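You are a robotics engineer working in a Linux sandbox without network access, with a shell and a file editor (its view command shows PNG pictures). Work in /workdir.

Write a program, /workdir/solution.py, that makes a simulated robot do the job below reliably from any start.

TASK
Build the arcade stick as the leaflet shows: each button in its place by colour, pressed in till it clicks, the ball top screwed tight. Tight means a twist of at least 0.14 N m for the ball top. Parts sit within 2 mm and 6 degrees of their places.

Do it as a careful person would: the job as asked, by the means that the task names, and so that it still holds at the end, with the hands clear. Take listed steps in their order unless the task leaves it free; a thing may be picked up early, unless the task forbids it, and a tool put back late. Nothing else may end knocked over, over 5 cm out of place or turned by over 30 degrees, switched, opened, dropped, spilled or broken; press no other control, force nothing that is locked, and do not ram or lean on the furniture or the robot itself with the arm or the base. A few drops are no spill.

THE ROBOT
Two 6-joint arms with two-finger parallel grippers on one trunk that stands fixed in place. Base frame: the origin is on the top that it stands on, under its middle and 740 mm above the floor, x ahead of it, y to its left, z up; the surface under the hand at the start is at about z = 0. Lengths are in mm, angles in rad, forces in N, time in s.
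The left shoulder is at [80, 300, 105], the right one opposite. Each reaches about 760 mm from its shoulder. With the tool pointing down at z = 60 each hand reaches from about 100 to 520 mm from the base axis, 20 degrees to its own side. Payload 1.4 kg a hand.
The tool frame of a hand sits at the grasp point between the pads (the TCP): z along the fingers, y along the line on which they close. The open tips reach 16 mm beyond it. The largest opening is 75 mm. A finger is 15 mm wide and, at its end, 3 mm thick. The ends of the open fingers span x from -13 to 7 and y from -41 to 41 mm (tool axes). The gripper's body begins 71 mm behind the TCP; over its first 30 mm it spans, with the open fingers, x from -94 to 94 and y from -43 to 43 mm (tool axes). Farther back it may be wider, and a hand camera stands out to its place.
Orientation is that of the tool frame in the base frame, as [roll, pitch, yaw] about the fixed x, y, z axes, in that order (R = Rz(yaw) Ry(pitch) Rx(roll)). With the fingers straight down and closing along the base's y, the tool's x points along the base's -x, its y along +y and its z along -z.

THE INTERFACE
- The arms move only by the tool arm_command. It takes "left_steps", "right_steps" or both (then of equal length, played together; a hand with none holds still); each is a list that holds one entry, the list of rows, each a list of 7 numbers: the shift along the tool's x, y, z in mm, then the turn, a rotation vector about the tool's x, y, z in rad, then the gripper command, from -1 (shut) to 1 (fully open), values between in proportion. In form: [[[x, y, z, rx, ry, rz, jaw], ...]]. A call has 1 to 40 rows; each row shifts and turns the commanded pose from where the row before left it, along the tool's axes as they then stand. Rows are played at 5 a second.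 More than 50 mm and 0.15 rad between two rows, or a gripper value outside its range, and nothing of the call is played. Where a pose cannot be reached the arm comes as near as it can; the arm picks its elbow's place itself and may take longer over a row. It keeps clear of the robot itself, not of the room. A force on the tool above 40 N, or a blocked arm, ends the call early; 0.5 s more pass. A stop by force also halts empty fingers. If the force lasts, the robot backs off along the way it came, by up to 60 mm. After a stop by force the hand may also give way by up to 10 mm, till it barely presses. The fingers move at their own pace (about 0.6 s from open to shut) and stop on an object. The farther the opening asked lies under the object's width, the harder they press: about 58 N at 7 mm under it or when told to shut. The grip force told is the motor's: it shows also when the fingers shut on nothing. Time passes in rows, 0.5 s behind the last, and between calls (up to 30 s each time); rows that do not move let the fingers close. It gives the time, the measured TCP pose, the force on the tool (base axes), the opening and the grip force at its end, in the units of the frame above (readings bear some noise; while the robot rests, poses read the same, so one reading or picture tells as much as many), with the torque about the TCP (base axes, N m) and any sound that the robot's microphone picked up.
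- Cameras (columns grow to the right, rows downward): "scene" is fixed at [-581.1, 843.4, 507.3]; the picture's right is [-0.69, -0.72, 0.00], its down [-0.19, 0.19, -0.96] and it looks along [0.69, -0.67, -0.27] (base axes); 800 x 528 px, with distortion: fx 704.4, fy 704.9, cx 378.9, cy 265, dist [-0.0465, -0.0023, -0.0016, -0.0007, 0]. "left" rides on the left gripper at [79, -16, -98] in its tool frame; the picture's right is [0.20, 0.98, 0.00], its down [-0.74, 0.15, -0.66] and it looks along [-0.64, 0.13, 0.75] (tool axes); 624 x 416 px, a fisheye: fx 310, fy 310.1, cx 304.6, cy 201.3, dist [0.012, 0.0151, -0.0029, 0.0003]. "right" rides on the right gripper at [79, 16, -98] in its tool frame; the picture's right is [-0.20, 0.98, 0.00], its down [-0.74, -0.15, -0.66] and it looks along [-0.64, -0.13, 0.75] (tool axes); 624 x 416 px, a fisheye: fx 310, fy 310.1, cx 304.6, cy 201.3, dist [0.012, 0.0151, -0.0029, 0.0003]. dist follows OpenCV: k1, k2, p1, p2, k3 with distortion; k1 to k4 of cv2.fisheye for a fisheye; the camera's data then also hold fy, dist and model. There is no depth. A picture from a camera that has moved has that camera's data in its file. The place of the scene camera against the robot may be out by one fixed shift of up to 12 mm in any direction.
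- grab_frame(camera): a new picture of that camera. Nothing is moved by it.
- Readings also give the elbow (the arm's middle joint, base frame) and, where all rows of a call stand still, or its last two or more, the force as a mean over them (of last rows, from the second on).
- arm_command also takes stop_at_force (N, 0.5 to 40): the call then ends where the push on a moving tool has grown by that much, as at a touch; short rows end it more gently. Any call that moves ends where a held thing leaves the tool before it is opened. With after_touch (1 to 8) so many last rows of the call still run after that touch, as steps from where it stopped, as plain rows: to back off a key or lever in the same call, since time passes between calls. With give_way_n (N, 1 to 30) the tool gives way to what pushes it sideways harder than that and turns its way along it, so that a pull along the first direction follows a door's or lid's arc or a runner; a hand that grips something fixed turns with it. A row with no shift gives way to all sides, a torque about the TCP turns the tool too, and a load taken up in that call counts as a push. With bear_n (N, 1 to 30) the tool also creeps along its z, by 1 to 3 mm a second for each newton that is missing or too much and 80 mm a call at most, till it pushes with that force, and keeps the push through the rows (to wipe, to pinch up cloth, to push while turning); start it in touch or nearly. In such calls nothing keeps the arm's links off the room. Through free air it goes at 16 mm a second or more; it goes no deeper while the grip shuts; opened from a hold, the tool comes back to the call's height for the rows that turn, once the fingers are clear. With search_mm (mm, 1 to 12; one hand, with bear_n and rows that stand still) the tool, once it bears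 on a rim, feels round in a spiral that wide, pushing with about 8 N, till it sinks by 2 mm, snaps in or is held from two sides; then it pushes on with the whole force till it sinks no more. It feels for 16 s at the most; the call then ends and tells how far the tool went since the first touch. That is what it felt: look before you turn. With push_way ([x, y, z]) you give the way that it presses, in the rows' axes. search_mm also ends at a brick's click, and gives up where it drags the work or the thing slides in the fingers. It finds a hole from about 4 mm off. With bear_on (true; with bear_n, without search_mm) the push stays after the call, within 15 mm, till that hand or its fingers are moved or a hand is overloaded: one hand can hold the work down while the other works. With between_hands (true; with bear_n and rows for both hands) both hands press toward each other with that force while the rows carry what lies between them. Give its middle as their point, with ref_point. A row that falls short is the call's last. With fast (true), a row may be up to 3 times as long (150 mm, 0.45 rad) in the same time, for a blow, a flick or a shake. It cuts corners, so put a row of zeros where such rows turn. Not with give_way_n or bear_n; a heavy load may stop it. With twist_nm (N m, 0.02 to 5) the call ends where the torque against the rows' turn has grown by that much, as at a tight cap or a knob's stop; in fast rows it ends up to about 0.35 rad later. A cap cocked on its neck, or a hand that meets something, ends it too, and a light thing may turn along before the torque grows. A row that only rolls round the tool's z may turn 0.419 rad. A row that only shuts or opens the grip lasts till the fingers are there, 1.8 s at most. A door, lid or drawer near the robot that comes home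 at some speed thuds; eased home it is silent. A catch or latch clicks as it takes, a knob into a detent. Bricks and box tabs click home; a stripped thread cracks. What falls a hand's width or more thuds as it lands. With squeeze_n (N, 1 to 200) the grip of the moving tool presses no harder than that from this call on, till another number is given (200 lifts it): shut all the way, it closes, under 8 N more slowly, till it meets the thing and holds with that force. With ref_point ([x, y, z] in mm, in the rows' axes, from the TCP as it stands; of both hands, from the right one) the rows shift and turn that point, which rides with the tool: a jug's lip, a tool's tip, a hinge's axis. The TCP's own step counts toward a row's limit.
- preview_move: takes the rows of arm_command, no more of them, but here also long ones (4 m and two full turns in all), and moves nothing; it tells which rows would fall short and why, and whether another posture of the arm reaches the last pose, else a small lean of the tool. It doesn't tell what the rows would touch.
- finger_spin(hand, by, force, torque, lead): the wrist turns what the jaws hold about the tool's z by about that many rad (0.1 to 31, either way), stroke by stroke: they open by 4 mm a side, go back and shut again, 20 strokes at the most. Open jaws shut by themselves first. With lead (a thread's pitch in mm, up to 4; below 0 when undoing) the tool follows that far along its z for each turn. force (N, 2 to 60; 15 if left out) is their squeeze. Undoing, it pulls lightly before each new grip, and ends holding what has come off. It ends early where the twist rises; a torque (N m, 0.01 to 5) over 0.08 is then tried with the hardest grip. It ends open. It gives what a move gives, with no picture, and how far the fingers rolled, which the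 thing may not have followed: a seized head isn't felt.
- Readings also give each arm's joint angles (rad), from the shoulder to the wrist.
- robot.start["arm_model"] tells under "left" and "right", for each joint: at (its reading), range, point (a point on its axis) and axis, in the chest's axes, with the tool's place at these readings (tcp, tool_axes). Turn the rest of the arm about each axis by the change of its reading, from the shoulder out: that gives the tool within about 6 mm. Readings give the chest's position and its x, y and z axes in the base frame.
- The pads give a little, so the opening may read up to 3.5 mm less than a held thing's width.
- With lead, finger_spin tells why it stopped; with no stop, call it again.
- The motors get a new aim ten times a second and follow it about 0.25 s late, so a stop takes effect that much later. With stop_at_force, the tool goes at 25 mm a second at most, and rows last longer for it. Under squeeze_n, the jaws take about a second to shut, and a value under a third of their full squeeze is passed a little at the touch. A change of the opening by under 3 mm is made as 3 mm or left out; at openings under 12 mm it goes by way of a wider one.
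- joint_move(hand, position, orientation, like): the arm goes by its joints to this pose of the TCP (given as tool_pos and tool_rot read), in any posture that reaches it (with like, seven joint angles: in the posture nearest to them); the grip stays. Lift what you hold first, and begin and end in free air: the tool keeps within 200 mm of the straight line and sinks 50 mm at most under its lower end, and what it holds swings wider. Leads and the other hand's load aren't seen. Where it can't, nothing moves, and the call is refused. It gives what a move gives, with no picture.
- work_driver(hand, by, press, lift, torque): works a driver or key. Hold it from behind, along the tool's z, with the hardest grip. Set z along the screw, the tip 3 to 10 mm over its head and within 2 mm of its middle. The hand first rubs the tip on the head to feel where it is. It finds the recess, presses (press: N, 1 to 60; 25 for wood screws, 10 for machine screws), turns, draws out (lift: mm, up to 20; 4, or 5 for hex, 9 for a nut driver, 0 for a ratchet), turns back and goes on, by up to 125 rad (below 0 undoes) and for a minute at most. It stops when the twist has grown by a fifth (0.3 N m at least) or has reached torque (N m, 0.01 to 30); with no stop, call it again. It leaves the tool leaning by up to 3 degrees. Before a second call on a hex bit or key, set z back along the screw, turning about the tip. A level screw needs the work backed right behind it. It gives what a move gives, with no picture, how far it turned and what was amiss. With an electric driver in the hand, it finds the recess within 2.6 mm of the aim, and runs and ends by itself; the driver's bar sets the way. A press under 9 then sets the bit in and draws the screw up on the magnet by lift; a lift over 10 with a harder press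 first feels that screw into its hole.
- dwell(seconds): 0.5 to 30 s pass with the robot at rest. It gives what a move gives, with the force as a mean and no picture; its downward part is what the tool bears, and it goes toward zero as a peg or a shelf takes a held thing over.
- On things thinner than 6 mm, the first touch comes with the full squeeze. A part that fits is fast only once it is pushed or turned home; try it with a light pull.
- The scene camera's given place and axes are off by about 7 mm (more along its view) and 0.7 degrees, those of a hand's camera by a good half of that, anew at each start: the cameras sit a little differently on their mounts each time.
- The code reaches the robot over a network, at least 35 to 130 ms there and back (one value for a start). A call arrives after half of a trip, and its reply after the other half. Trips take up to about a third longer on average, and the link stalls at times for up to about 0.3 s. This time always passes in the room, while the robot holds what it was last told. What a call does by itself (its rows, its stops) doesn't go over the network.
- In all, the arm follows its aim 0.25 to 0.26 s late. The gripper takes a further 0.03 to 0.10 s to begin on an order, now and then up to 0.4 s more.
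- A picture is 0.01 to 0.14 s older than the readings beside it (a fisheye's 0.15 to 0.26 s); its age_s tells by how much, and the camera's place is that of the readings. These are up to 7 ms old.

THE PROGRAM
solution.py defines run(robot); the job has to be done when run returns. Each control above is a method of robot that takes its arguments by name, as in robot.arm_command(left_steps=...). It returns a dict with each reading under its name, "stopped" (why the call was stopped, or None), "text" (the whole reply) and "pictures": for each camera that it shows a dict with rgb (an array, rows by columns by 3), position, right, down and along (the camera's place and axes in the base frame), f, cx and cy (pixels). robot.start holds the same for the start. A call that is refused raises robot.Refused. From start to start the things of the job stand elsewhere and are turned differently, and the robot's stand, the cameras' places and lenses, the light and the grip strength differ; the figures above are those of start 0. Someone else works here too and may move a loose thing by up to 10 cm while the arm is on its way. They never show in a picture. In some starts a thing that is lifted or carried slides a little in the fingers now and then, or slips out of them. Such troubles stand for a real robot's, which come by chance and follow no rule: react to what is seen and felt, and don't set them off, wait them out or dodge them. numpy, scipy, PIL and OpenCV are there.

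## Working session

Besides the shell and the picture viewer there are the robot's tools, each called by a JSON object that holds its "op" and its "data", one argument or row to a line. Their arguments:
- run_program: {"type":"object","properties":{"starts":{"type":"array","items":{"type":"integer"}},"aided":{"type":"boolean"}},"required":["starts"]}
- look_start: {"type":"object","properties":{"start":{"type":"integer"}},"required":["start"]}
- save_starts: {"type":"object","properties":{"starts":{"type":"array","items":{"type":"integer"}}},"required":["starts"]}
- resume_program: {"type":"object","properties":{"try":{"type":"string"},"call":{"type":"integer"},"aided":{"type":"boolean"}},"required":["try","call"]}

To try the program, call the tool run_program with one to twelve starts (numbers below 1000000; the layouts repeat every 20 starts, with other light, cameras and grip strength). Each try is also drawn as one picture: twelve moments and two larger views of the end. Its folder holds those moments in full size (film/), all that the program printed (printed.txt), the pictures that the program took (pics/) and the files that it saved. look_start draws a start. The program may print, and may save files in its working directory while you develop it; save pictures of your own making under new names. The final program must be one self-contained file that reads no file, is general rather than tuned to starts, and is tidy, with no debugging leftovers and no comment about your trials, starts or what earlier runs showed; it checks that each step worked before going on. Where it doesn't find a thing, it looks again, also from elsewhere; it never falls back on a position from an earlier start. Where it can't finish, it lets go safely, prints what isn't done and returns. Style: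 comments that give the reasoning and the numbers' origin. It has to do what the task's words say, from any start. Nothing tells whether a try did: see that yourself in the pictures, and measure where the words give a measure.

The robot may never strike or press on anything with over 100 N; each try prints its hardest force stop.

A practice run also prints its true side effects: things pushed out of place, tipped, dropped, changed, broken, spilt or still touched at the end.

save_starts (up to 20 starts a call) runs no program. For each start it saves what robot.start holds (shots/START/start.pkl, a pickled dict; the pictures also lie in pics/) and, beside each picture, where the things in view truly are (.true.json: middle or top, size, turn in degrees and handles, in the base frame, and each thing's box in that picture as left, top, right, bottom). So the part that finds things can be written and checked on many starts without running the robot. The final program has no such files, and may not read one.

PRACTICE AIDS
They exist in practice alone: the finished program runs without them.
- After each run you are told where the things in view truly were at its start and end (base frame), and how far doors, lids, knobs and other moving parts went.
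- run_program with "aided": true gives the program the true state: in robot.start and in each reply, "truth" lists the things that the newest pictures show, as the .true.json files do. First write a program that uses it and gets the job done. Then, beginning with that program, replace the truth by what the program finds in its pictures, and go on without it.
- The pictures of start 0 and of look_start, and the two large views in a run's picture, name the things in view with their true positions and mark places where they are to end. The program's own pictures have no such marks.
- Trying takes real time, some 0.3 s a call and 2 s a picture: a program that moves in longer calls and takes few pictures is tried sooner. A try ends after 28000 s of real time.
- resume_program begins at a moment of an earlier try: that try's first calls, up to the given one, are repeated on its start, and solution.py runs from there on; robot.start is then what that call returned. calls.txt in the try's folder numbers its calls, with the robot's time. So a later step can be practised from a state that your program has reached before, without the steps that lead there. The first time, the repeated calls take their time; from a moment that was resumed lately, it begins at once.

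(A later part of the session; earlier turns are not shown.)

{"op": "run_program", "data": {
  "starts": [52012,87633,143954,219375,288416,356077,432198,508739,617260,688541,771302,930483]
}}

```text
start 52012: the program ran to its end; ended at 863 s after 513 calls; force stops 0; side effects: none; picture: runs/049_start52012/film.png
truly, at the start (base frame, mm): shaft sleeve middle [478.0, 337.0, 17.0], turned 137.0 degrees; dust washer middle [245.0, 306.0, 12.0], turned -90.0 degrees; teal button middle [477.0, 284.0, 20.0], turned 167.0 degrees; yellow button middle [375.0, -219.0, 20.0], turned -16.0 degrees; red button middle [308.0, 303.0, 20.0], turned -45.0 degrees; purple button middle [320.0, -146.0, 20.0], turned -104.0 degrees; red button middle [435.0, -104.0, 20.0], turned -90.0 degrees; purple button middle [426.0, 396.0, 20.0], turned -42.0 degrees; yellow button middle [271.0, -200.0, 20.0], turned 143.0 degrees; teal button middle [365.0, 276.0, 20.0], turned -90.0 degrees; small white button middle [370.0, 359.0, 20.0], turned 108.0 degrees; small white button middle [516.0, -148.0, 16.0], turned -101.0 degrees; ball top middle [370.0, -104.0, 21.0], turned -90.0 degrees; arcade stick case middle [350.0, 86.0, 48.0], turned -90.0 degrees; arcade kit mat middle [350.0, 86.0, 7.0], turned -90.0 degrees; arcade stick leaflet middle [615.0, 119.0, 133.0], turned -89.0 degrees
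truly, at the end (base frame, mm): shaft sleeve middle [346.0, 175.0, 69.0], turned 81.0 degrees; dust washer middle [346.0, 175.0, 57.0], turned -91.0 degrees; teal button middle [354.0, 90.0, 48.0], turned -179.0 degrees; yellow button middle [367.0, 53.0, 48.0], turned 14.0 degrees; red button middle [367.0, 16.0, 48.0], turned -119.0 degrees; purple button middle [360.0, -21.0, 48.0], turned -89.0 degrees; red button middle [313.0, 90.0, 48.0], turned -45.0 degrees; purple button middle [326.0, 53.0, 48.0], turned -102.0 degrees; yellow button middle [326.0, 16.0, 48.0], turned 161.0 degrees; teal button middle [319.0, -21.0, 48.0], turned -120.0 degrees; small white button middle [416.0, 108.0, 48.0], turned 64.0 degrees; small white button middle [416.0, 70.0, 48.0], turned -72.0 degrees; ball top middle [346.0, 174.0, 99.0], turned -45.0 degrees; microfibre cloth middle [335.0, 562.0, 15.0], its own corners [[419.0, 530.0, 9.0], [357.0, 585.0, 1.0], [215.0, 610.0, 1.0], [357.0, 459.0, 1.0]], 26% lying open; arcade stick case middle [350.0, 86.0, 48.0], turned -90.0 degrees; arcade kit mat middle [350.0, 86.0, 7.0], turned -90.0 degrees
The arcade stick is built.

start 87633: the program ran to its end; ended at 846 s after 529 calls; force stops 0; side effects: none; picture: runs/049_start87633/film.png
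truly, at the start (base frame, mm): shaft sleeve middle [324.0, 203.0, 17.0], turned 26.0 degrees; dust washer middle [245.0, 256.0, 12.0], turned -90.0 degrees; teal button middle [430.0, 226.0, 20.0], turned -90.0 degrees; yellow button middle [370.0, -219.0, 20.0], turned -90.0 degrees; red button middle [261.0, 331.0, 20.0], turned 11.0 degrees; purple button middle [305.0, -154.0, 20.0], turned -90.0 degrees; red button middle [435.0, -154.0, 20.0], turned -90.0 degrees; purple button middle [468.0, 304.0, 20.0], turned -100.0 degrees; yellow button middle [249.0, -248.0, 20.0], turned -90.0 degrees; teal button middle [365.0, 226.0, 20.0], turned -90.0 degrees; small white button middle [370.0, 320.0, 20.0], turned -17.0 degrees; small white button middle [421.0, -248.0, 20.0], turned 87.0 degrees; ball top middle [370.0, -154.0, 21.0], turned -90.0 degrees; microfibre cloth middle [335.0, 512.0, 15.0], its own corners [[419.0, 480.0, 9.0], [357.0, 535.0, 1.0], [215.0, 560.0, 1.0], [357.0, 409.0, 1.0]], 26% lying open; arcade stick case middle [350.0, 36.0, 48.0], turned -90.0 degrees; arcade kit mat middle [350.0, 36.0, 7.0], turned -90.0 degrees
truly, at the end (base frame, mm): shaft sleeve middle [346.0, 124.0, 69.0], turned -39.0 degrees; dust washer middle [346.0, 124.0, 57.0], turned -100.0 degrees; teal button middle [354.0, 40.0, 48.0], turned -120.0 degrees; yellow button middle [367.0, 3.0, 48.0], turned -60.0 degrees; red button middle [367.0, -34.0, 48.0], turned -64.0 degrees; purple button middle [360.0, -71.0, 48.0], turned -120.0 degrees; red button middle [313.0, 40.0, 48.0], turned -120.0 degrees; purple button middle [326.0, 3.0, 48.0], turned -144.0 degrees; yellow button middle [326.0, -34.0, 48.0], turned -44.0 degrees; teal button middle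 [319.0, -71.0, 48.0], turned -135.0 degrees; small white button middle [416.0, 20.0, 48.0], turned -62.0 degrees; small white button middle [416.0, 58.0, 48.0], turned 117.0 degrees; ball top middle [347.0, 124.0, 99.0], turned -90.0 degrees; microfibre cloth middle [335.0, 512.0, 15.0], its own corners [[419.0, 480.0, 9.0], [357.0, 535.0, 1.0], [215.0, 560.0, 1.0], [357.0, 409.0, 1.0]], 26% lying open; arcade stick case middle [350.0, 36.0, 48.0], turned -90.0 degrees; arcade kit mat middle [350.0, 36.0, 7.0], turned -90.0 degrees
The arcade stick is built.

start 143954: the program ran to its end; ended at 874 s after 520 calls; force stops 0; side effects: none; picture: runs/049_start143954/film.png
truly, at the start (base frame, mm): teal button middle [446.0, 197.0, 19.0], turned -97.0 degrees; yellow button middle [313.0, -285.0, 20.0], turned 43.0 degrees; red button middle [272.0, 251.0, 20.0], turned 56.0 degrees; purple button middle [257.0, -221.0, 20.0], turned 71.0 degrees; red button middle [430.0, -157.0, 20.0], turned -121.0 degrees; purple button middle [434.0, 288.0, 20.0], turned 162.0 degrees; yellow button middle [222.0, -311.0, 20.0], turned -64.0 degrees; teal button middle [325.0, 205.0, 20.0], turned 5.0 degrees; small white button middle [347.0, 304.0, 20.0], turned -153.0 degrees; small white button middle [431.0, -314.0, 20.0], turned 47.0 degrees; ball top middle [320.0, -204.0, 21.0], turned -90.0 degrees; microfibre cloth middle [285.0, 462.0, 15.0], its own corners [[369.0, 430.0, 9.0], [307.0, 485.0, 1.0], [165.0, 510.0, 1.0], [307.0, 359.0, 1.0]], 26% lying open; arcade stick case middle [300.0, -14.0, 48.0], turned -90.0 degrees; arcade kit mat middle [300.0, -14.0, 7.0], turned -90.0 degrees; arcade stick leaflet middle [583.0, 6.0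, 133.0], turned -89.0 degrees
truly, at the end (base frame, mm): shaft sleeve middle [296.0, 74.0, 69.0], turned -96.0 degrees; dust washer middle [297.0, 74.0, 57.0], turned -114.0 degrees; teal button middle [269.0, -121.0, 48.0], turned -157.0 degrees; yellow button middle [317.0, -47.0, 48.0], turned 88.0 degrees; red button middle [317.0, -84.0, 48.0], turned 11.0 degrees; purple button middle [310.0, -121.0, 48.0], turned 87.0 degrees; red button middle [263.0, -10.0, 48.0], turned -30.0 degrees; purple button middle [276.0, -47.0, 48.0], turned 101.0 degrees; yellow button middle [276.0, -84.0, 48.0], turned 26.0 degrees; teal button middle [304.0, -10.0, 48.0], turned -40.0 degrees; small white button middle [366.0, -30.0, 48.0], turned 162.0 degrees; small white button middle [366.0, 8.0, 48.0], turned 92.0 degrees; ball top middle [297.0, 74.0, 99.0], turned -119.0 degrees; microfibre cloth middle [285.0, 462.0, 15.0], its own corners [[369.0, 430.0, 9.0], [307.0, 485.0, 1.0], [165.0, 510.0, 1.0], [307.0, 359.0, 1.0]], 26% lying open; arcade stick case middle [300.0, -14.0, 48.0], turned -90.0 degrees
The arcade stick is built.

start 219375: the program ran to its end; ended at 943 s after 580 calls; force stops 0; side effects: none; picture: runs/049_start219375/film.png
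truly, at the start (base frame, mm): shaft sleeve middle [274.0, 277.0, 17.0], turned 73.0 degrees; dust washer middle [195.0, 306.0, 12.0], turned -90.0 degrees; teal button middle [380.0, 276.0, 20.0], turned -90.0 degrees; yellow button middle [335.0, -170.0, 20.0], turned -128.0 degrees; red button middle [185.0, 359.0, 20.0], turned -29.0 degrees; purple button middle [171.0, -41.0, 20.0], turned -86.0 degrees; red button middle [408.0, -106.0, 20.0], turned 0.0 degrees; purple button middle [410.0, 380.0, 20.0], turned -26.0 degrees; yellow button middle [234.0, -202.0, 20.0], turned -173.0 degrees; teal button middle [315.0, 276.0, 20.0], turned -90.0 degrees; small white button middle [320.0, 341.0, 20.0], turned -90.0 degrees; small white button middle [350.0, -229.0, 20.0], turned -169.0 degrees; ball top middle [320.0, -104.0, 21.0], turned -90.0 degrees; arcade stick case middle [300.0, 86.0, 48.0], turned -90.0 degrees; arcade kit mat middle [300.0, 86.0, 7.0], turned -90.0 degrees; microfibre cloth middle [285.0, 562.0, 15.0], its own corners [[369.0, 530.0, 9.0], [307.0, 585.0, 1.0], [165.0, 610.0, 1.0], [307.0, 459.0, 1.0]], 26% lying open
truly, at the end (base frame, mm): shaft sleeve middle [297.0, 174.0, 69.0], turned 62.0 degrees; dust washer middle [296.0, 174.0, 57.0], turned -164.0 degrees; teal button middle [304.0, 90.0, 48.0], turned -120.0 degrees; yellow button middle [317.0, 53.0, 48.0], turned -97.0 degrees; red button middle [263.0, 90.0, 48.0], turned -148.0 degrees; purple button middle [276.0, 53.0, 48.0], turned -131.0 degrees; red button middle [317.0, 16.0, 48.0], turned 16.0 degrees; purple button middle [310.0, -21.0, 48.0], turned -101.0 degrees; yellow button middle [276.0, 16.0, 48.0], turned -127.0 degrees; teal button middle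 [269.0, -21.0, 48.0], turned -150.0 degrees; small white button middle [366.0, 70.0, 48.0], turned -150.0 degrees; small white button middle [366.0, 108.0, 48.0], turned -123.0 degrees; ball top middle [296.0, 174.0, 99.0], turned -60.0 degrees; microfibre cloth middle [285.0, 562.0, 15.0], its own corners [[369.0, 530.0, 9.0], [307.0, 585.0, 1.0], [165.0, 610.0, 1.0], [307.0, 459.0, 1.0]], 26% lying open; arcade stick case middle [300.0, 86.0, 48.0], turned -90.0 degrees; arcade kit mat middle [300.0, 86.0, 7.0], turned -90.0 degrees
teal button: it is not between the fingers; trying again
ball top: the left arm stopped: out of reach; trying again
The arcade stick is built.

start 288416: the program ran to its end; ended at 859 s after 535 calls; force stops 0; side effects: none; picture: runs/049_start288416/film.png
truly, at the start (base frame, mm): shaft sleeve middle [163.0, -56.0, 17.0], turned -159.0 degrees; dust washer middle [195.0, 256.0, 12.0], turned -90.0 degrees; teal button middle [380.0, 226.0, 20.0], turned -90.0 degrees; yellow button middle [322.0, -264.0, 20.0], turned 34.0 degrees; red button middle [255.0, 291.0, 20.0], turned -90.0 degrees; purple button middle [266.0, -165.0, 20.0], turned -72.0 degrees; red button middle [404.0, -163.0, 20.0], turned -163.0 degrees; purple button middle [382.0, 320.0, 20.0], turned 98.0 degrees; yellow button middle [188.0, -201.0, 20.0], turned -122.0 degrees; teal button middle [315.0, 226.0, 20.0], turned -90.0 degrees; small white button middle [329.0, 319.0, 20.0], turned 22.0 degrees; small white button middle [480.0, -317.0, 16.0], turned -165.0 degrees; ball top middle [320.0, -154.0, 21.0], turned -90.0 degrees; microfibre cloth middle [285.0, 512.0, 15.0], its own corners [[369.0, 480.0, 9.0], [307.0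, 535.0, 1.0], [165.0, 560.0, 1.0], [307.0, 409.0, 1.0]], 26% lying open; arcade stick case middle [300.0, 36.0, 48.0], turned -90.0 degrees; arcade kit mat middle [300.0, 36.0, 7.0], turned -90.0 degrees
truly, at the end (base frame, mm): shaft sleeve middle [297.0, 124.0, 69.0], turned -105.0 degrees; dust washer middle [297.0, 124.0, 57.0], turned -143.0 degrees; teal button middle [269.0, -71.0, 48.0], turned -150.0 degrees; yellow button middle [317.0, 3.0, 48.0], turned 65.0 degrees; red button middle [317.0, -34.0, 48.0], turned -150.0 degrees; purple button middle [276.0, 3.0, 48.0], turned -42.0 degrees; red button middle [263.0, 40.0, 48.0], turned -133.0 degrees; purple button middle [310.0, -71.0, 48.0], turned 37.0 degrees; yellow button middle [276.0, -34.0, 48.0], turned -76.0 degrees; teal button middle [304.0, 40.0, 48.0], turned -120.0 degrees; small white button middle [366.0, 58.0, 48.0], turned -23.0 degrees; small white button middle [366.0, 20.0, 48.0], turned -121.0 degrees; ball top middle [296.0, 124.0, 99.0], turned -45.0 degrees; microfibre cloth middle [285.0, 512.0, 15.0], its own corners [[369.0, 480.0, 9.0], [307.0, 535.0, 1.0], [165.0, 560.0, 1.0], [307.0, 409.0, 1.0]], 26% lying open; arcade stick case middle [300.0, 36.0, 48.0], turned -90.0 degrees; arcade kit mat middle [300.0, 36.0, 7.0], turned -90.0 degrees
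The arcade stick is built.

start 356077: the program ran to its end; ended at 1191 s after 700 calls; force stops 0; side effects: none; picture: runs/049_start356077/film.png
truly, at the start (base frame, mm): shaft sleeve middle [399.0, 339.0, 17.0], turned 31.0 degrees; dust washer middle [245.0, 256.0, 12.0], turned -90.0 degrees; teal button middle [430.0, 226.0, 20.0], turned -90.0 degrees; yellow button middle [366.0, -265.0, 20.0], turned 79.0 degrees; red button middle [303.0, 328.0, 20.0], turned 157.0 degrees; purple button middle [305.0, -154.0, 20.0], turned -90.0 degrees; red button middle [453.0, -163.0, 20.0], turned 171.0 degrees; purple button middle [477.0, 322.0, 20.0], turned 20.0 degrees; yellow button middle [274.0, -247.0, 20.0], turned 135.0 degrees; teal button middle [365.0, 226.0, 20.0], turned -90.0 degrees; small white button middle [370.0, 291.0, 20.0], turned -90.0 degrees; small white button middle [470.0, -244.0, 20.0], turned -162.0 degrees; ball top middle [370.0, -154.0, 21.0], turned -90.0 degrees; microfibre cloth middle [335.0, 512.0, 15.0], its own corners [[419.0, 480.0, 9.0], [357.0, 535.0, 1.0], [215.0, 560.0, 1.0], [357.0, 409.0, 1.0]], 26% lying open; arcade stick case middle [350.0, 36.0, 48.0], turned -90.0 degrees; arcade kit mat middle [350.0, 36.0, 7.0], turned -90.0 degrees
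truly, at the end (base frame, mm): shaft sleeve middle [346.0, 124.0, 69.0], turned 17.0 degrees; dust washer middle [345.0, 125.0, 57.0], turned -95.0 degrees; teal button middle [319.0, -71.0, 48.0], turned -135.0 degrees; yellow button middle [367.0, 3.0, 48.0], turned 125.0 degrees; red button middle [367.0, -34.0, 48.0], turned 110.0 degrees; purple button middle [360.0, -71.0, 48.0], turned -120.0 degrees; red button middle [313.0, 40.0, 48.0], turned -144.0 degrees; purple button middle [326.0, 3.0, 48.0], turned -25.0 degrees; yellow button middle [326.0, -34.0, 48.0], turned 166.0 degrees; teal button middle [354.0, 40.0, 48.0], turned -60.0 degrees; small white button middle [416.0, 20.0, 48.0], turned -117.0 degrees; ball top middle [346.0, 124.0, 99.0], turned -90.0 degrees; microfibre cloth middle [335.0, 512.0, 15.0], its own corners [[419.0, 480.0, 9.0], [357.0, 535.0, 1.0], [215.0, 560.0, 1.0], [357.0, 409.0, 1.0]], 26% lying open; arcade stick case middle [350.0, 36.0, 48.0], turned -90.0 degrees; arcade kit mat middle [350.0, 36.0, 7.0], turned -90.0 degrees
ball top: the ball has left the shaft; trying again
ball top: it does not go into its place; trying again
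The arcade stick is built.

start 432198: the program ran to its end; ended at 857 s after 531 calls; force stops 0; side effects: none; picture: runs/049_start432198/film.png
truly, at the start (base frame, mm): shaft sleeve middle [437.0, 317.0, 17.0], turned 147.0 degrees; dust washer middle [245.0, 256.0, 12.0], turned -90.0 degrees; teal button middle [497.0, 187.0, 19.0], turned -80.0 degrees; yellow button middle [370.0, -219.0, 20.0], turned -90.0 degrees; red button middle [339.0, 301.0, 20.0], turned 24.0 degrees; purple button middle [205.0, -129.0, 19.0], turned -125.0 degrees; red button middle [435.0, -154.0, 20.0], turned -90.0 degrees; purple button middle [453.0, 270.0, 20.0], turned 17.0 degrees; yellow button middle [217.0, -264.0, 20.0], turned 82.0 degrees; teal button middle [365.0, 226.0, 20.0], turned -90.0 degrees; small white button middle [387.0, 292.0, 20.0], turned -3.0 degrees; small white button middle [435.0, -219.0, 20.0], turned -90.0 degrees; ball top middle [370.0, -154.0, 21.0], turned -90.0 degrees; microfibre cloth middle [335.0, 512.0, 15.0], its own corners [[419.0, 480.0, 9.0], [357.0, 535.0, 1.0], [215.0, 560.0, 1.0], [357.0, 409.0, 1.0]], 26% lying open; arcade stick case middle [350.0, 36.0, 48.0], turned -90.0 degrees; arcade kit mat middle [350.0, 36.0, 7.0], turned -90.0 degrees
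truly, at the end (base frame, mm): shaft sleeve middle [346.0, 124.0, 69.0], turned 112.0 degrees; dust washer middle [347.0, 124.0, 57.0], turned -120.0 degrees; teal button middle [354.0, 40.0, 48.0], turned -125.0 degrees; yellow button middle [326.0, -34.0, 48.0], turned -66.0 degrees; red button middle [313.0, 40.0, 48.0], turned -21.0 degrees; purple button middle [360.0, -71.0, 48.0], turned -111.0 degrees; red button middle [367.0, -34.0, 48.0], turned -60.0 degrees; purple button middle [326.0, 3.0, 48.0], turned 2.0 degrees; yellow button middle [367.0, 3.0, 48.0], turned 157.0 degrees; teal button middle [319.0, -71.0, 48.0], turned -135.0 degrees; small white button middle [416.0, 58.0, 48.0], turned -33.0 degrees; small white button middle [416.0, 20.0, 48.0], turned -60.0 degrees; ball top middle [346.0, 124.0, 99.0], turned -90.0 degrees; microfibre cloth middle [335.0, 512.0, 15.0], its own corners [[419.0, 480.0, 9.0], [357.0, 535.0, 1.0], [215.0, 560.0, 1.0], [357.0, 409.0, 1.0]], 26% lying open; arcade stick case middle [350.0, 36.0, 48.0], turned -90.0 degrees; arcade kit mat middle [350.0, 36.0, 7.0], turned -90.0 degrees
The arcade stick is built.

start 508739: the program ran to its end; ended at 910 s after 568 calls; force stops 0; side effects: none; picture: runs/049_start508739/film.png
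truly, at the start (base frame, mm): shaft sleeve middle [237.0, 165.0, 17.0], turned -77.0 degrees; dust washer middle [245.0, 206.0, 12.0], turned -90.0 degrees; teal button middle [430.0, 176.0, 20.0], turned -90.0 degrees; yellow button middle [370.0, -269.0, 20.0], turned -90.0 degrees; red button middle [298.0, 312.0, 19.0], turned 97.0 degrees; purple button middle [222.0, -154.0, 20.0], turned 105.0 degrees; red button middle [435.0, -204.0, 20.0], turned -90.0 degrees; purple button middle [499.0, 240.0, 18.0], turned 93.0 degrees; yellow button middle [218.0, -245.0, 20.0], turned 179.0 degrees; teal button middle [365.0, 190.0, 20.0], turned -118.0 degrees; small white button middle [383.0, 285.0, 20.0], turned 142.0 degrees; small white button middle [422.0, -308.0, 20.0], turned 152.0 degrees; ball top middle [370.0, -204.0, 21.0], turned -90.0 degrees; microfibre cloth middle [335.0, 462.0, 15.0], its own corners [[419.0, 430.0, 9.0], [357.0, 485.0, 1.0], [215.0, 510.0, 1.0], [357.0, 359.0, 1.0]], 26% lying open; arcade stick case middle [350.0, -14.0, 48.0], turned -90.0 degrees; arcade kit mat middle [350.0, -14.0, 7.0], turned -90.0 degrees
truly, at the end (base frame, mm): shaft sleeve middle [346.0, 74.0, 69.0], turned -48.0 degrees; dust washer middle [346.0, 74.0, 57.0], turned -115.0 degrees; teal button middle [319.0, -121.0, 48.0], turned -135.0 degrees; yellow button middle [367.0, -47.0, 48.0], turned -45.0 degrees; red button middle [367.0, -84.0, 48.0], turned -22.0 degrees; purple button middle [360.0, -121.0, 48.0], turned 120.0 degrees; red button middle [313.0, -10.0, 48.0], turned -60.0 degrees; purple button middle [326.0, -47.0, 48.0], turned 47.0 degrees; yellow button middle [326.0, -84.0, 48.0], turned -121.0 degrees; teal button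 middle [354.0, -10.0, 48.0], turned -148.0 degrees; small white button middle [416.0, -30.0, 48.0], turned 109.0 degrees; small white button middle [416.0, 8.0, 48.0], turned -163.0 degrees; ball top middle [346.0, 74.0, 99.0], turned -60.0 degrees; microfibre cloth middle [335.0, 462.0, 15.0], its own corners [[419.0, 430.0, 9.0], [357.0, 485.0, 1.0], [215.0, 510.0, 1.0], [357.0, 359.0, 1.0]], 26% lying open; arcade stick case middle [350.0, -14.0, 48.0], turned -90.0 degrees
white button: the left arm stopped: stopped in row 7 (left hand): the held thing left the tool; the commanded pose is now the measured one; trying again
The arcade stick is built.

start 617260: the program ran to its end; ended at 957 s after 588 calls; force stops 0; side effects: none; picture: runs/049_start617260/film.png
truly, at the start (base frame, mm): shaft sleeve middle [196.0, 156.0, 6.0], turned 91.0 degrees; dust washer middle [245.0, 206.0, 12.0], turned -90.0 degrees; teal button middle [497.0, 108.0, 19.0], turned -38.0 degrees; yellow button middle [379.0, -302.0, 20.0], turned 8.0 degrees; red button middle [320.0, 256.0, 20.0], turned 73.0 degrees; purple button middle [305.0, -204.0, 20.0], turned -90.0 degrees; red button middle [451.0, -229.0, 20.0], turned -147.0 degrees; purple button middle [488.0, 242.0, 20.0], turned 60.0 degrees; yellow button middle [240.0, -348.0, 18.0], turned -6.0 degrees; teal button middle [403.0, 187.0, 20.0], turned 64.0 degrees; small white button middle [388.0, 244.0, 20.0], turned -18.0 degrees; small white button middle [547.0, -372.0, 16.0], turned -42.0 degrees; ball top middle [370.0, -204.0, 21.0], turned -90.0 degrees; microfibre cloth middle [335.0, 462.0, 15.0], its own corners [[419.0, 430.0, 9.0], [357.0, 485.0, 1.0], [215.0, 510.0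, 1.0], [357.0, 359.0, 1.0]], 26% lying open; arcade stick case middle [350.0, -14.0, 48.0], turned -90.0 degrees; arcade kit mat middle [350.0, -14.0, 7.0], turned -90.0 degrees
truly, at the end (base frame, mm): shaft sleeve middle [347.0, 74.0, 69.0], turned -135.0 degrees; dust washer middle [347.0, 75.0, 57.0], turned -63.0 degrees; teal button middle [319.0, -121.0, 48.0], turned -24.0 degrees; yellow button middle [367.0, -47.0, 48.0], turned 52.0 degrees; red button middle [367.0, -84.0, 48.0], turned 43.0 degrees; purple button middle [360.0, -121.0, 48.0], turned -134.0 degrees; red button middle [314.0, -10.0, 48.0], turned -117.0 degrees; purple button middle [326.0, -47.0, 48.0], turned -1.0 degrees; yellow button middle [326.0, -84.0, 48.0], turned 100.0 degrees; teal button middle [355.0, -10.0, 48.0], turned 34.0 degrees; small white button middle [417.0, 8.0, 48.0], turned -64.0 degrees; small white button middle [416.0, -30.0, 48.0], turned 1.0 degrees; ball top middle [347.0, 74.0, 99.0], turned -149.0 degrees; microfibre cloth middle [335.0, 462.0, 15.0], its own corners [[419.0, 430.0, 9.0], [357.0, 485.0, 1.0], [215.0, 510.0, 1.0], [357.0, 359.0, 1.0]], 26% lying open; arcade stick case middle [351.0, -14.0, 48.0], turned -90.0 degrees
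teal button: it hangs askew in its hole; trying again
The arcade stick is built.

start 688541: the program ran to its end; ended at 873 s after 541 calls; force stops 0; side effects: none; picture: runs/049_start688541/film.png
truly, at the start (base frame, mm): shaft sleeve middle [386.0, 276.0, 17.0], turned -178.0 degrees; dust washer middle [245.0, 206.0, 12.0], turned -90.0 degrees; teal button middle [430.0, 176.0, 20.0], turned -90.0 degrees; yellow button middle [390.0, -298.0, 20.0], turned 45.0 degrees; red button middle [276.0, 310.0, 19.0], turned 74.0 degrees; purple button middle [305.0, -204.0, 20.0], turned -90.0 degrees; red button middle [483.0, -193.0, 20.0], turned -102.0 degrees; purple button middle [484.0, 312.0, 19.0], turned -74.0 degrees; yellow button middle [289.0, -273.0, 20.0], turned -135.0 degrees; teal button middle [363.0, 185.0, 20.0], turned 14.0 degrees; small white button middle [403.0, 240.0, 20.0], turned -20.0 degrees; small white button middle [530.0, -286.0, 16.0], turned 120.0 degrees; ball top middle [370.0, -204.0, 21.0], turned -90.0 degrees; microfibre cloth middle [335.0, 462.0, 15.0], its own corners [[419.0, 430.0, 9.0], [357.0, 485.0, 1.0], [215.0, 510.0, 1.0], [357.0, 359.0, 1.0]], 26% lying open; arcade stick case middle [350.0, -14.0, 48.0], turned -90.0 degrees; arcade kit mat middle [350.0, -14.0, 7.0], turned -90.0 degrees
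truly, at the end (base frame, mm): shaft sleeve middle [346.0, 74.0, 69.0], turned 126.0 degrees; dust washer middle [346.0, 74.0, 57.0], turned -106.0 degrees; teal button middle [319.0, -121.0, 48.0], turned -135.0 degrees; yellow button middle [367.0, -47.0, 48.0], turned 90.0 degrees; red button middle [367.0, -84.0, 48.0], turned -45.0 degrees; purple button middle [326.0, -47.0, 48.0], turned -119.0 degrees; red button middle [313.0, -10.0, 48.0], turned -102.0 degrees; purple button middle [360.0, -121.0, 48.0], turned 151.0 degrees; yellow button middle [326.0, -84.0, 48.0], turned -90.0 degrees; teal button middle [354.0, -10.0, 48.0], turned -16.0 degrees; small white button middle [416.0, 8.0, 48.0], turned -35.0 degrees; small white button middle [416.0, -30.0, 48.0], turned 167.0 degrees; ball top middle [346.0, 74.0, 99.0], turned -135.0 degrees; microfibre cloth middle [335.0, 462.0, 15.0], its own corners [[419.0, 430.0, 9.0], [357.0, 485.0, 1.0], [215.0, 510.0, 1.0], [357.0, 359.0, 1.0]], 26% lying open; arcade stick case middle [350.0, -14.0, 48.0], turned -90.0 degrees; arcade kit mat middle [350.0, -14.0, 7.0], turned -90.0 degrees
The arcade stick is built.

start 771302: the program ran to its end; ended at 889 s after 552 calls; force stops 0; side effects: none; picture: runs/049_start771302/film.png
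truly, at the start (base frame, mm): shaft sleeve middle [390.0, 286.0, 17.0], turned -42.0 degrees; dust washer middle [245.0, 206.0, 12.0], turned -90.0 degrees; teal button middle [476.0, 186.0, 20.0], turned 40.0 degrees; yellow button middle [357.0, -311.0, 20.0], turned -76.0 degrees; red button middle [304.0, 314.0, 18.0], turned 28.0 degrees; purple button middle [313.0, -204.0, 20.0], turned -94.0 degrees; red button middle [428.0, -222.0, 20.0], turned -112.0 degrees; purple button middle [486.0, 274.0, 20.0], turned -99.0 degrees; yellow button middle [228.0, -301.0, 20.0], turned -146.0 degrees; teal button middle [345.0, 187.0, 20.0], turned 47.0 degrees; small white button middle [370.0, 241.0, 20.0], turned -90.0 degrees; small white button middle [447.0, -292.0, 20.0], turned 114.0 degrees; ball top middle [370.0, -204.0, 21.0], turned -90.0 degrees; microfibre cloth middle [335.0, 462.0, 15.0], its own corners [[419.0, 430.0, 9.0], [357.0, 485.0, 1.0], [215.0, 510.0, 1.0], [357.0, 359.0, 1.0]], 26% lying open; arcade stick case middle [350.0, -14.0, 48.0], turned -90.0 degrees; arcade kit mat middle [350.0, -14.0, 7.0], turned -90.0 degrees
truly, at the end (base frame, mm): shaft sleeve middle [346.0, 75.0, 69.0], turned -145.0 degrees; dust washer middle [346.0, 74.0, 57.0], turned -112.0 degrees; teal button middle [319.0, -121.0, 48.0], turned -4.0 degrees; yellow button middle [367.0, -47.0, 48.0], turned -31.0 degrees; red button middle [367.0, -84.0, 48.0], turned -90.0 degrees; purple button middle [360.0, -121.0, 48.0], turned -78.0 degrees; red button middle [313.0, -10.0, 48.0], turned -82.0 degrees; purple button middle [326.0, -47.0, 48.0], turned -144.0 degrees; yellow button middle [326.0, -84.0, 48.0], turned -71.0 degrees; teal button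 middle [354.0, -10.0, 48.0], turned 18.0 degrees; small white button middle [416.0, 8.0, 48.0], turned -165.0 degrees; small white button middle [416.0, -30.0, 48.0], turned 144.0 degrees; ball top middle [346.0, 74.0, 99.0], turned -60.0 degrees; microfibre cloth middle [335.0, 462.0, 15.0], its own corners [[419.0, 430.0, 9.0], [357.0, 485.0, 1.0], [215.0, 510.0, 1.0], [357.0, 359.0, 1.0]], 26% lying open; arcade stick case middle [350.0, -14.0, 48.0], turned -90.0 degrees
The arcade stick is built.

start 930483: the program ran to its end; ended at 851 s after 537 calls; force stops 0; side effects: none; picture: runs/049_start930483/film.png
truly, at the start (base frame, mm): shaft sleeve middle [268.0, 123.0, 17.0], turned -63.0 degrees; dust washer middle [195.0, 156.0, 12.0], turned -90.0 degrees; teal button middle [415.0, 122.0, 20.0], turned 44.0 degrees; yellow button middle [320.0, -319.0, 20.0], turned -90.0 degrees; red button middle [257.0, 273.0, 16.0], turned -3.0 degrees; purple button middle [152.0, -222.0, 18.0], turned -131.0 degrees; red button middle [385.0, -254.0, 20.0], turned -90.0 degrees; purple button middle [427.0, 189.0, 20.0], turned -28.0 degrees; yellow button middle [226.0, -331.0, 20.0], turned -57.0 degrees; teal button middle [315.0, 126.0, 20.0], turned -90.0 degrees; small white button middle [329.0, 210.0, 20.0], turned -23.0 degrees; small white button middle [396.0, -327.0, 20.0], turned 16.0 degrees; ball top middle [320.0, -254.0, 21.0], turned -90.0 degrees; microfibre cloth middle [285.0, 412.0, 15.0], its own corners [[369.0, 380.0, 9.0], [307.0, 435.0, 1.0], [165.0, 460.0, 1.0], [307.0, 309.0, 1.0]], 26% lying open; arcade stick case middle [300.0, -64.0, 48.0], turned -90.0 degrees; arcade stick leaflet middle [562.0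, -69.0, 133.0], turned -90.0 degrees
truly, at the end (base frame, mm): shaft sleeve middle [296.0, 24.0, 69.0], turned -98.0 degrees; dust washer middle [296.0, 24.0, 57.0], turned -121.0 degrees; teal button middle [304.0, -60.0, 48.0], turned 14.0 degrees; yellow button middle [317.0, -97.0, 48.0], turned -60.0 degrees; red button middle [263.0, -60.0, 48.0], turned 12.0 degrees; purple button middle [276.0, -97.0, 48.0], turned -12.0 degrees; red button middle [317.0, -134.0, 48.0], turned -75.0 degrees; purple button middle [310.0, -171.0, 48.0], turned -73.0 degrees; yellow button middle [276.0, -134.0, 48.0], turned 3.0 degrees; teal button middle [269.0, -171.0, 48.0], turned -135.0 degrees; small white button middle [366.0, -80.0, 48.0], turned -53.0 degrees; small white button middle [366.0, -42.0, 48.0], turned 61.0 degrees; ball top middle [297.0, 24.0, 99.0], turned 15.0 degrees; microfibre cloth middle [285.0, 412.0, 15.0], its own corners [[369.0, 380.0, 9.0], [307.0, 435.0, 1.0], [165.0, 460.0, 1.0], [307.0, 309.0, 1.0]], 26% lying open; arcade stick case middle [300.0, -64.0, 48.0], turned -90.0 degrees; arcade kit mat middle [300.0, -64.0, 7.0], turned -90.0 degrees
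The arcade stick is built.
```

View /workdir/runs/049_start356077/film.png

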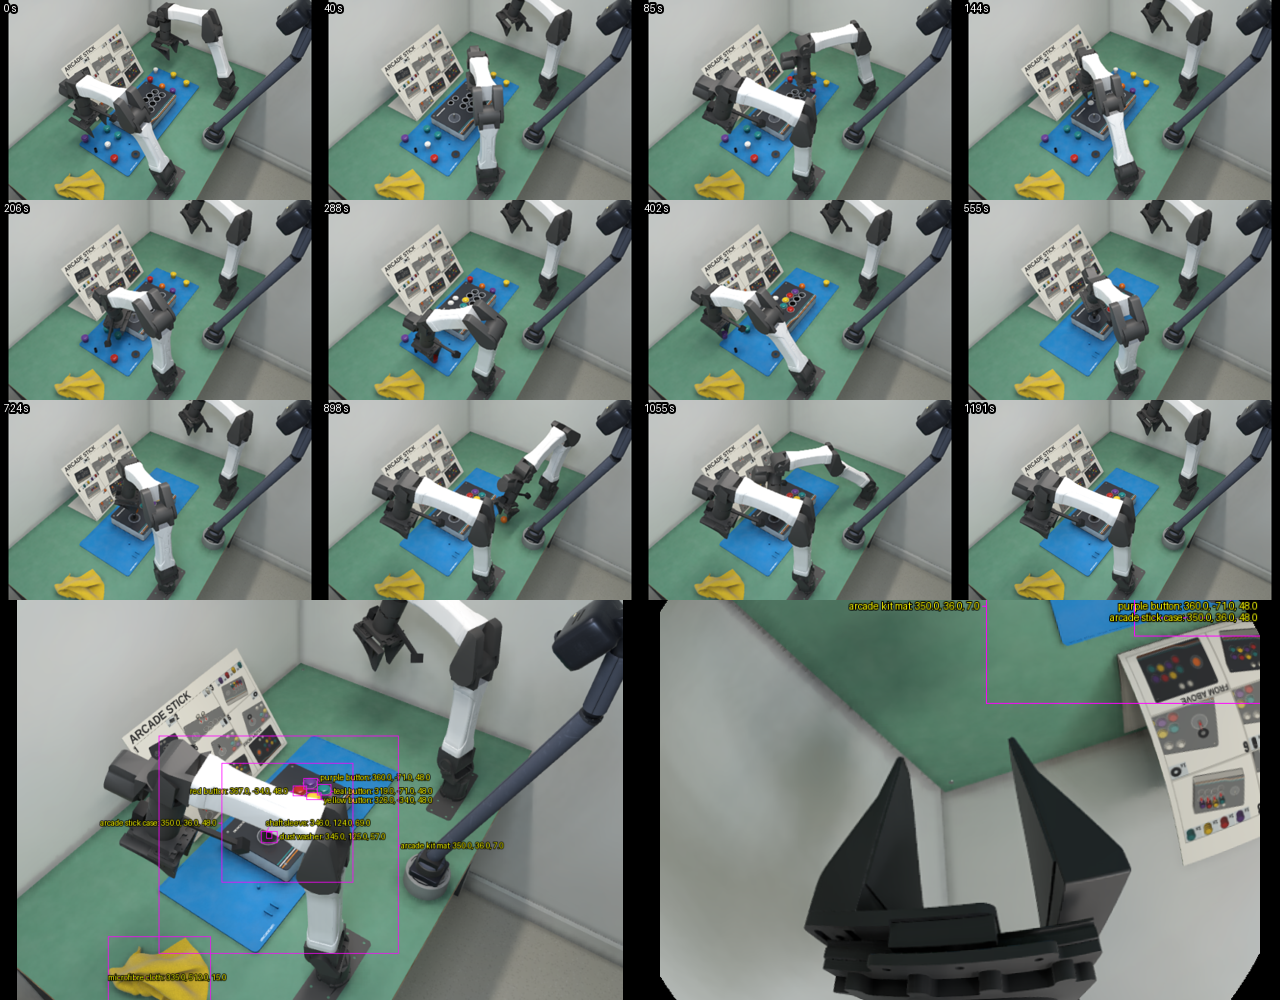

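```bash
cd /workdir/runs/049_start356077; ls; cat printed.txt; ls film; ls pics | tail -30; wc -l calls.txt
```

```text
calls.txt
film
film.png
pics
printed.txt
solution.py
ball top: the ball has left the shaft; trying again
ball top: it does not go into its place; trying again
The arcade stick is built.
00_0s.png
01_40s.png
02_85s.png
03_144s.png
04_206s.png
05_288s.png
06_402s.png
07_555s.png
08_724s.png
09_898s.png
10_1055s.png
11_1191s.png
599_right.json
599_right.png
603_right.json
603_right.png
606_right.json
606_right.png
608_right.json
608_right.png
610_right.json
610_right.png
612_right.json
612_right.png
614_right.json
614_right.png
616_right.json
616_right.png
618_right.json
618_right.png
620_right.json
620_right.png
623_right.json
623_right.png
656_right.json
656_right.png
689_right.json
689_right.png
721_right.json
721_right.png
743_right.json
743_right.png
700 calls.txt
```

```bash
cd /workdir/runs/049_start356077; ls pics/*.png | sed 's/pics\///' | tr '\n' ' ' | tail -c 1800; echo; sed -n '425,560p' calls.txt | cut -c1-200; cat /workdir/w/up.py
```

```text
.png 246_right.png 252_right.png 254_right.png 258_right.png 263_right.png 266_right.png 268_right.png 270_right.png 277_right.png 279_right.png 284_left.png 288_left.png 292_left.png 294_left.png 296_left.png 298_left.png 304_left.png 306_left.png 312_right.png 316_right.png 319_right.png 321_right.png 324_right.png 330_right.png 332_right.png 337_left.png 342_left.png 345_left.png 347_left.png 349_left.png 355_left.png 357_left.png 362_left.png 366_left.png 369_left.png 371_left.png 373_left.png 380_left.png 382_left.png 386_left.png 389_left.png 391_left.png 393_left.png 395_left.png 398_left.png 400_left.png 409_left.png 413_left.png 417_right.png 421_right.png 424_right.png 426_right.png 428_right.png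 430_right.png 432_right.png 437_left.png 440_left.png 442_left.png 444_left.png 446_left.png 448_left.png 450_left.png 452_left.png 454_left.png 456_left.png 460_left.png 464_left.png 466_left.png 468_left.png 470_left.png 472_left.png 473_left.png 476_left.png 478_left.png 480_left.png 482_left.png 484_left.png 486_left.png 488_left.png 489_left.png 492_left.png 495_left.png 497_left.png 498_left.png 501_left.png 503_left.png 505_left.png 507_left.png 508_left.png 511_left.png 513_left.png 515_left.png 517_left.png 518_left.png 521_left.png 523_left.png 525_left.png 526_left.png 529_left.png 532_left.png 534_left.png 536_left.png 537_left.png 540_left.png 542_left.png 544_left.png 545_left.png 553_left.png 555_left.png 557_left.png 560_right.png 563_left.png 568_left.png 571_left.png 577_left.png 579_left.png 581_left.png 585_left.png 589_left.png 595_left.png 599_right.png 603_right.png 606_right.png 608_right.png 610_right.png 612_right.png 614_right.png 616_right.png 618_right.png 620_right.png 623_right.png 656_right.png 689_right.png 721_right.png 743_right.png 
425 664.8 s grab_frame
426 665.0 s grab_frame
427 666.1 s arm_command
428 668.2 s arm_command
429 668.3 s grab_frame
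430 670.5 s arm_command
431 670.6 s grab_frame
432 672.7 s arm_command
433 672.9 s grab_frame
434 675.0 s arm_command
435 675.1 s grab_frame
436 677.3 s arm_command
437 677.5 s grab_frame
438 679.6 s arm_command
439 679.7 s grab_frame
440 681.5 s arm_command
441 681.6 s grab_frame
442 681.9 s grab_frame
443 683.0 s arm_command
444 685.1 s arm_command
445 685.2 s grab_frame
446 687.4 s arm_command
447 687.5 s grab_frame
448 689.3 s arm_command
449 689.4 s grab_frame
450 689.6 s grab_frame
451 690.8 s arm_command
452 692.8 s arm_command
453 693.0 s grab_frame
454 695.1 s arm_command
455 695.3 s grab_frame
456 697.4 s arm_command
457 697.5 s grab_frame
458 699.5 s arm_command
459 699.6 s grab_frame
460 699.9 s grab_frame
461 701.2 s arm_command
462 703.2 s arm_command
463 703.4 s grab_frame
464 705.5 s arm_command
465 705.7 s grab_frame
466 707.8 s arm_command
467 708.0 s grab_frame
468 709.7 s arm_command
469 709.8 s grab_frame
470 710.1 s grab_frame
471 711.2 s arm_command
472 713.3 s arm_command
473 713.4 s grab_frame
474 715.6 s arm_command
475 715.7 s grab_frame
476 717.6 s arm_command
477 717.8 s grab_frame
478 718.0 s grab_frame
479 719.3 s arm_command
480 721.4 s arm_command
481 721.5 s grab_frame
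482 723.7 s arm_command
483 723.8 s grab_frame
484 726.0 s arm_command
485 726.1 s grab_frame
486 728.0 s arm_command
487 728.1 s grab_frame
488 728.4 s grab_frame
489 729.7 s arm_command
490 731.8 s arm_command
491 731.9 s grab_frame
492 734.0 s arm_command
493 734.2 s grab_frame
494 735.9 s arm_command
495 736.0 s grab_frame
496 736.3 s grab_frame
497 737.4 s arm_command
498 739.5 s arm_command
499 765.7 s arm_command
500 767.7 s arm_command
501 768.7 s arm_command
502 770.4 s arm_command
503 770.5 s grab_frame
504 775.9 s arm_command
505 776.1 s grab_frame
506 781.5 s arm_command
507 781.6 s grab_frame
508 786.6 s arm_command
509 792.7 s arm_command
510 792.8 s grab_frame
511 797.4 s arm_command
512 805.4 s arm_command
513 805.6 s grab_frame
514 807.2 s arm_command
515 808.2 s arm_command
516 809.2 s arm_command
517 809.4 s grab_frame
518 811.0 s arm_command
519 812.6 s arm_command
520 812.7 s grab_frame
521 827.6 s arm_command
522 830.4 s arm_command
523 832.4 s arm_command
524 833.5 s arm_command
525 835.1 s arm_command
526 835.3 s grab_frame
527 840.5 s arm_command
528 840.6 s grab_frame
529 842.8 s arm_command
530 843.0 s grab_frame
531 844.5 s arm_command
532 845.6 s arm_command
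533 846.6 s arm_command
534 846.7 s grab_frame
535 848.3 s arm_command
536 850.0 s arm_command
537 850.1 s grab_frame
538 878.2 s arm_command
539 880.7 s arm_command
540 882.7 s arm_command
541 883.8 s arm_command
542 885.4 s arm_command
543 885.5 s grab_frame
544 892.3 s arm_command
545 898.0 s arm_command
546 898.1 s grab_frame
547 900.1 s arm_command
548 901.1 s arm_command
549 902.1 s arm_command
550 902.3 s grab_frame
551 903.9 s arm_command
552 905.5 s arm_command
553 905.7 s grab_frame
554 910.0 s arm_command
555 910.2 s grab_frame
556 912.3 s arm_command
557 912.4 s grab_frame
558 914.6 s arm_command
559 914.7 s grab_frame
560 916.9 s arm_command
"""up.py RUN FROMCALL TOCALL [scale] : the program's own pictures of an unaided try"""
import sys,glob,cv2,numpy as np,json
run,a,b=sys.argv[1],int(sys.argv[2]),int(sys.argv[3]); s=float(sys.argv[4]) if len(sys.argv)>4 else .5
calls=[l.split() for l in open(f'/workdir/runs/{run}/calls.txt') if 'grab_frame' in l]
fs=sorted([f for f in glob.glob(f'/workdir/runs/{run}/pics/*.png') if 'scene' not in f],key=lambda f:int(f.split('/')[-1].split('_')[0]))
fs=fs[len(fs)-len(calls):]; ims=[]
for c,f in zip(calls,fs):
    if a<=int(c[0])<=b:
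        im=cv2.resize(cv2.imread(f),None,fx=s,fy=s,interpolation=cv2.INTER_AREA); cv2.putText(im,f'{c[0]} {c[1]}s',(3,14),0,.5,(0,0,255),2); ims.append(im)
n=int(1300/(624*s))
while len(ims)%n: ims.append(0*ims[0])
cv2.imwrite('o.png',np.vstack([np.hstack(ims[i:i+n]) for i in range(0,len(ims),n)]))
```

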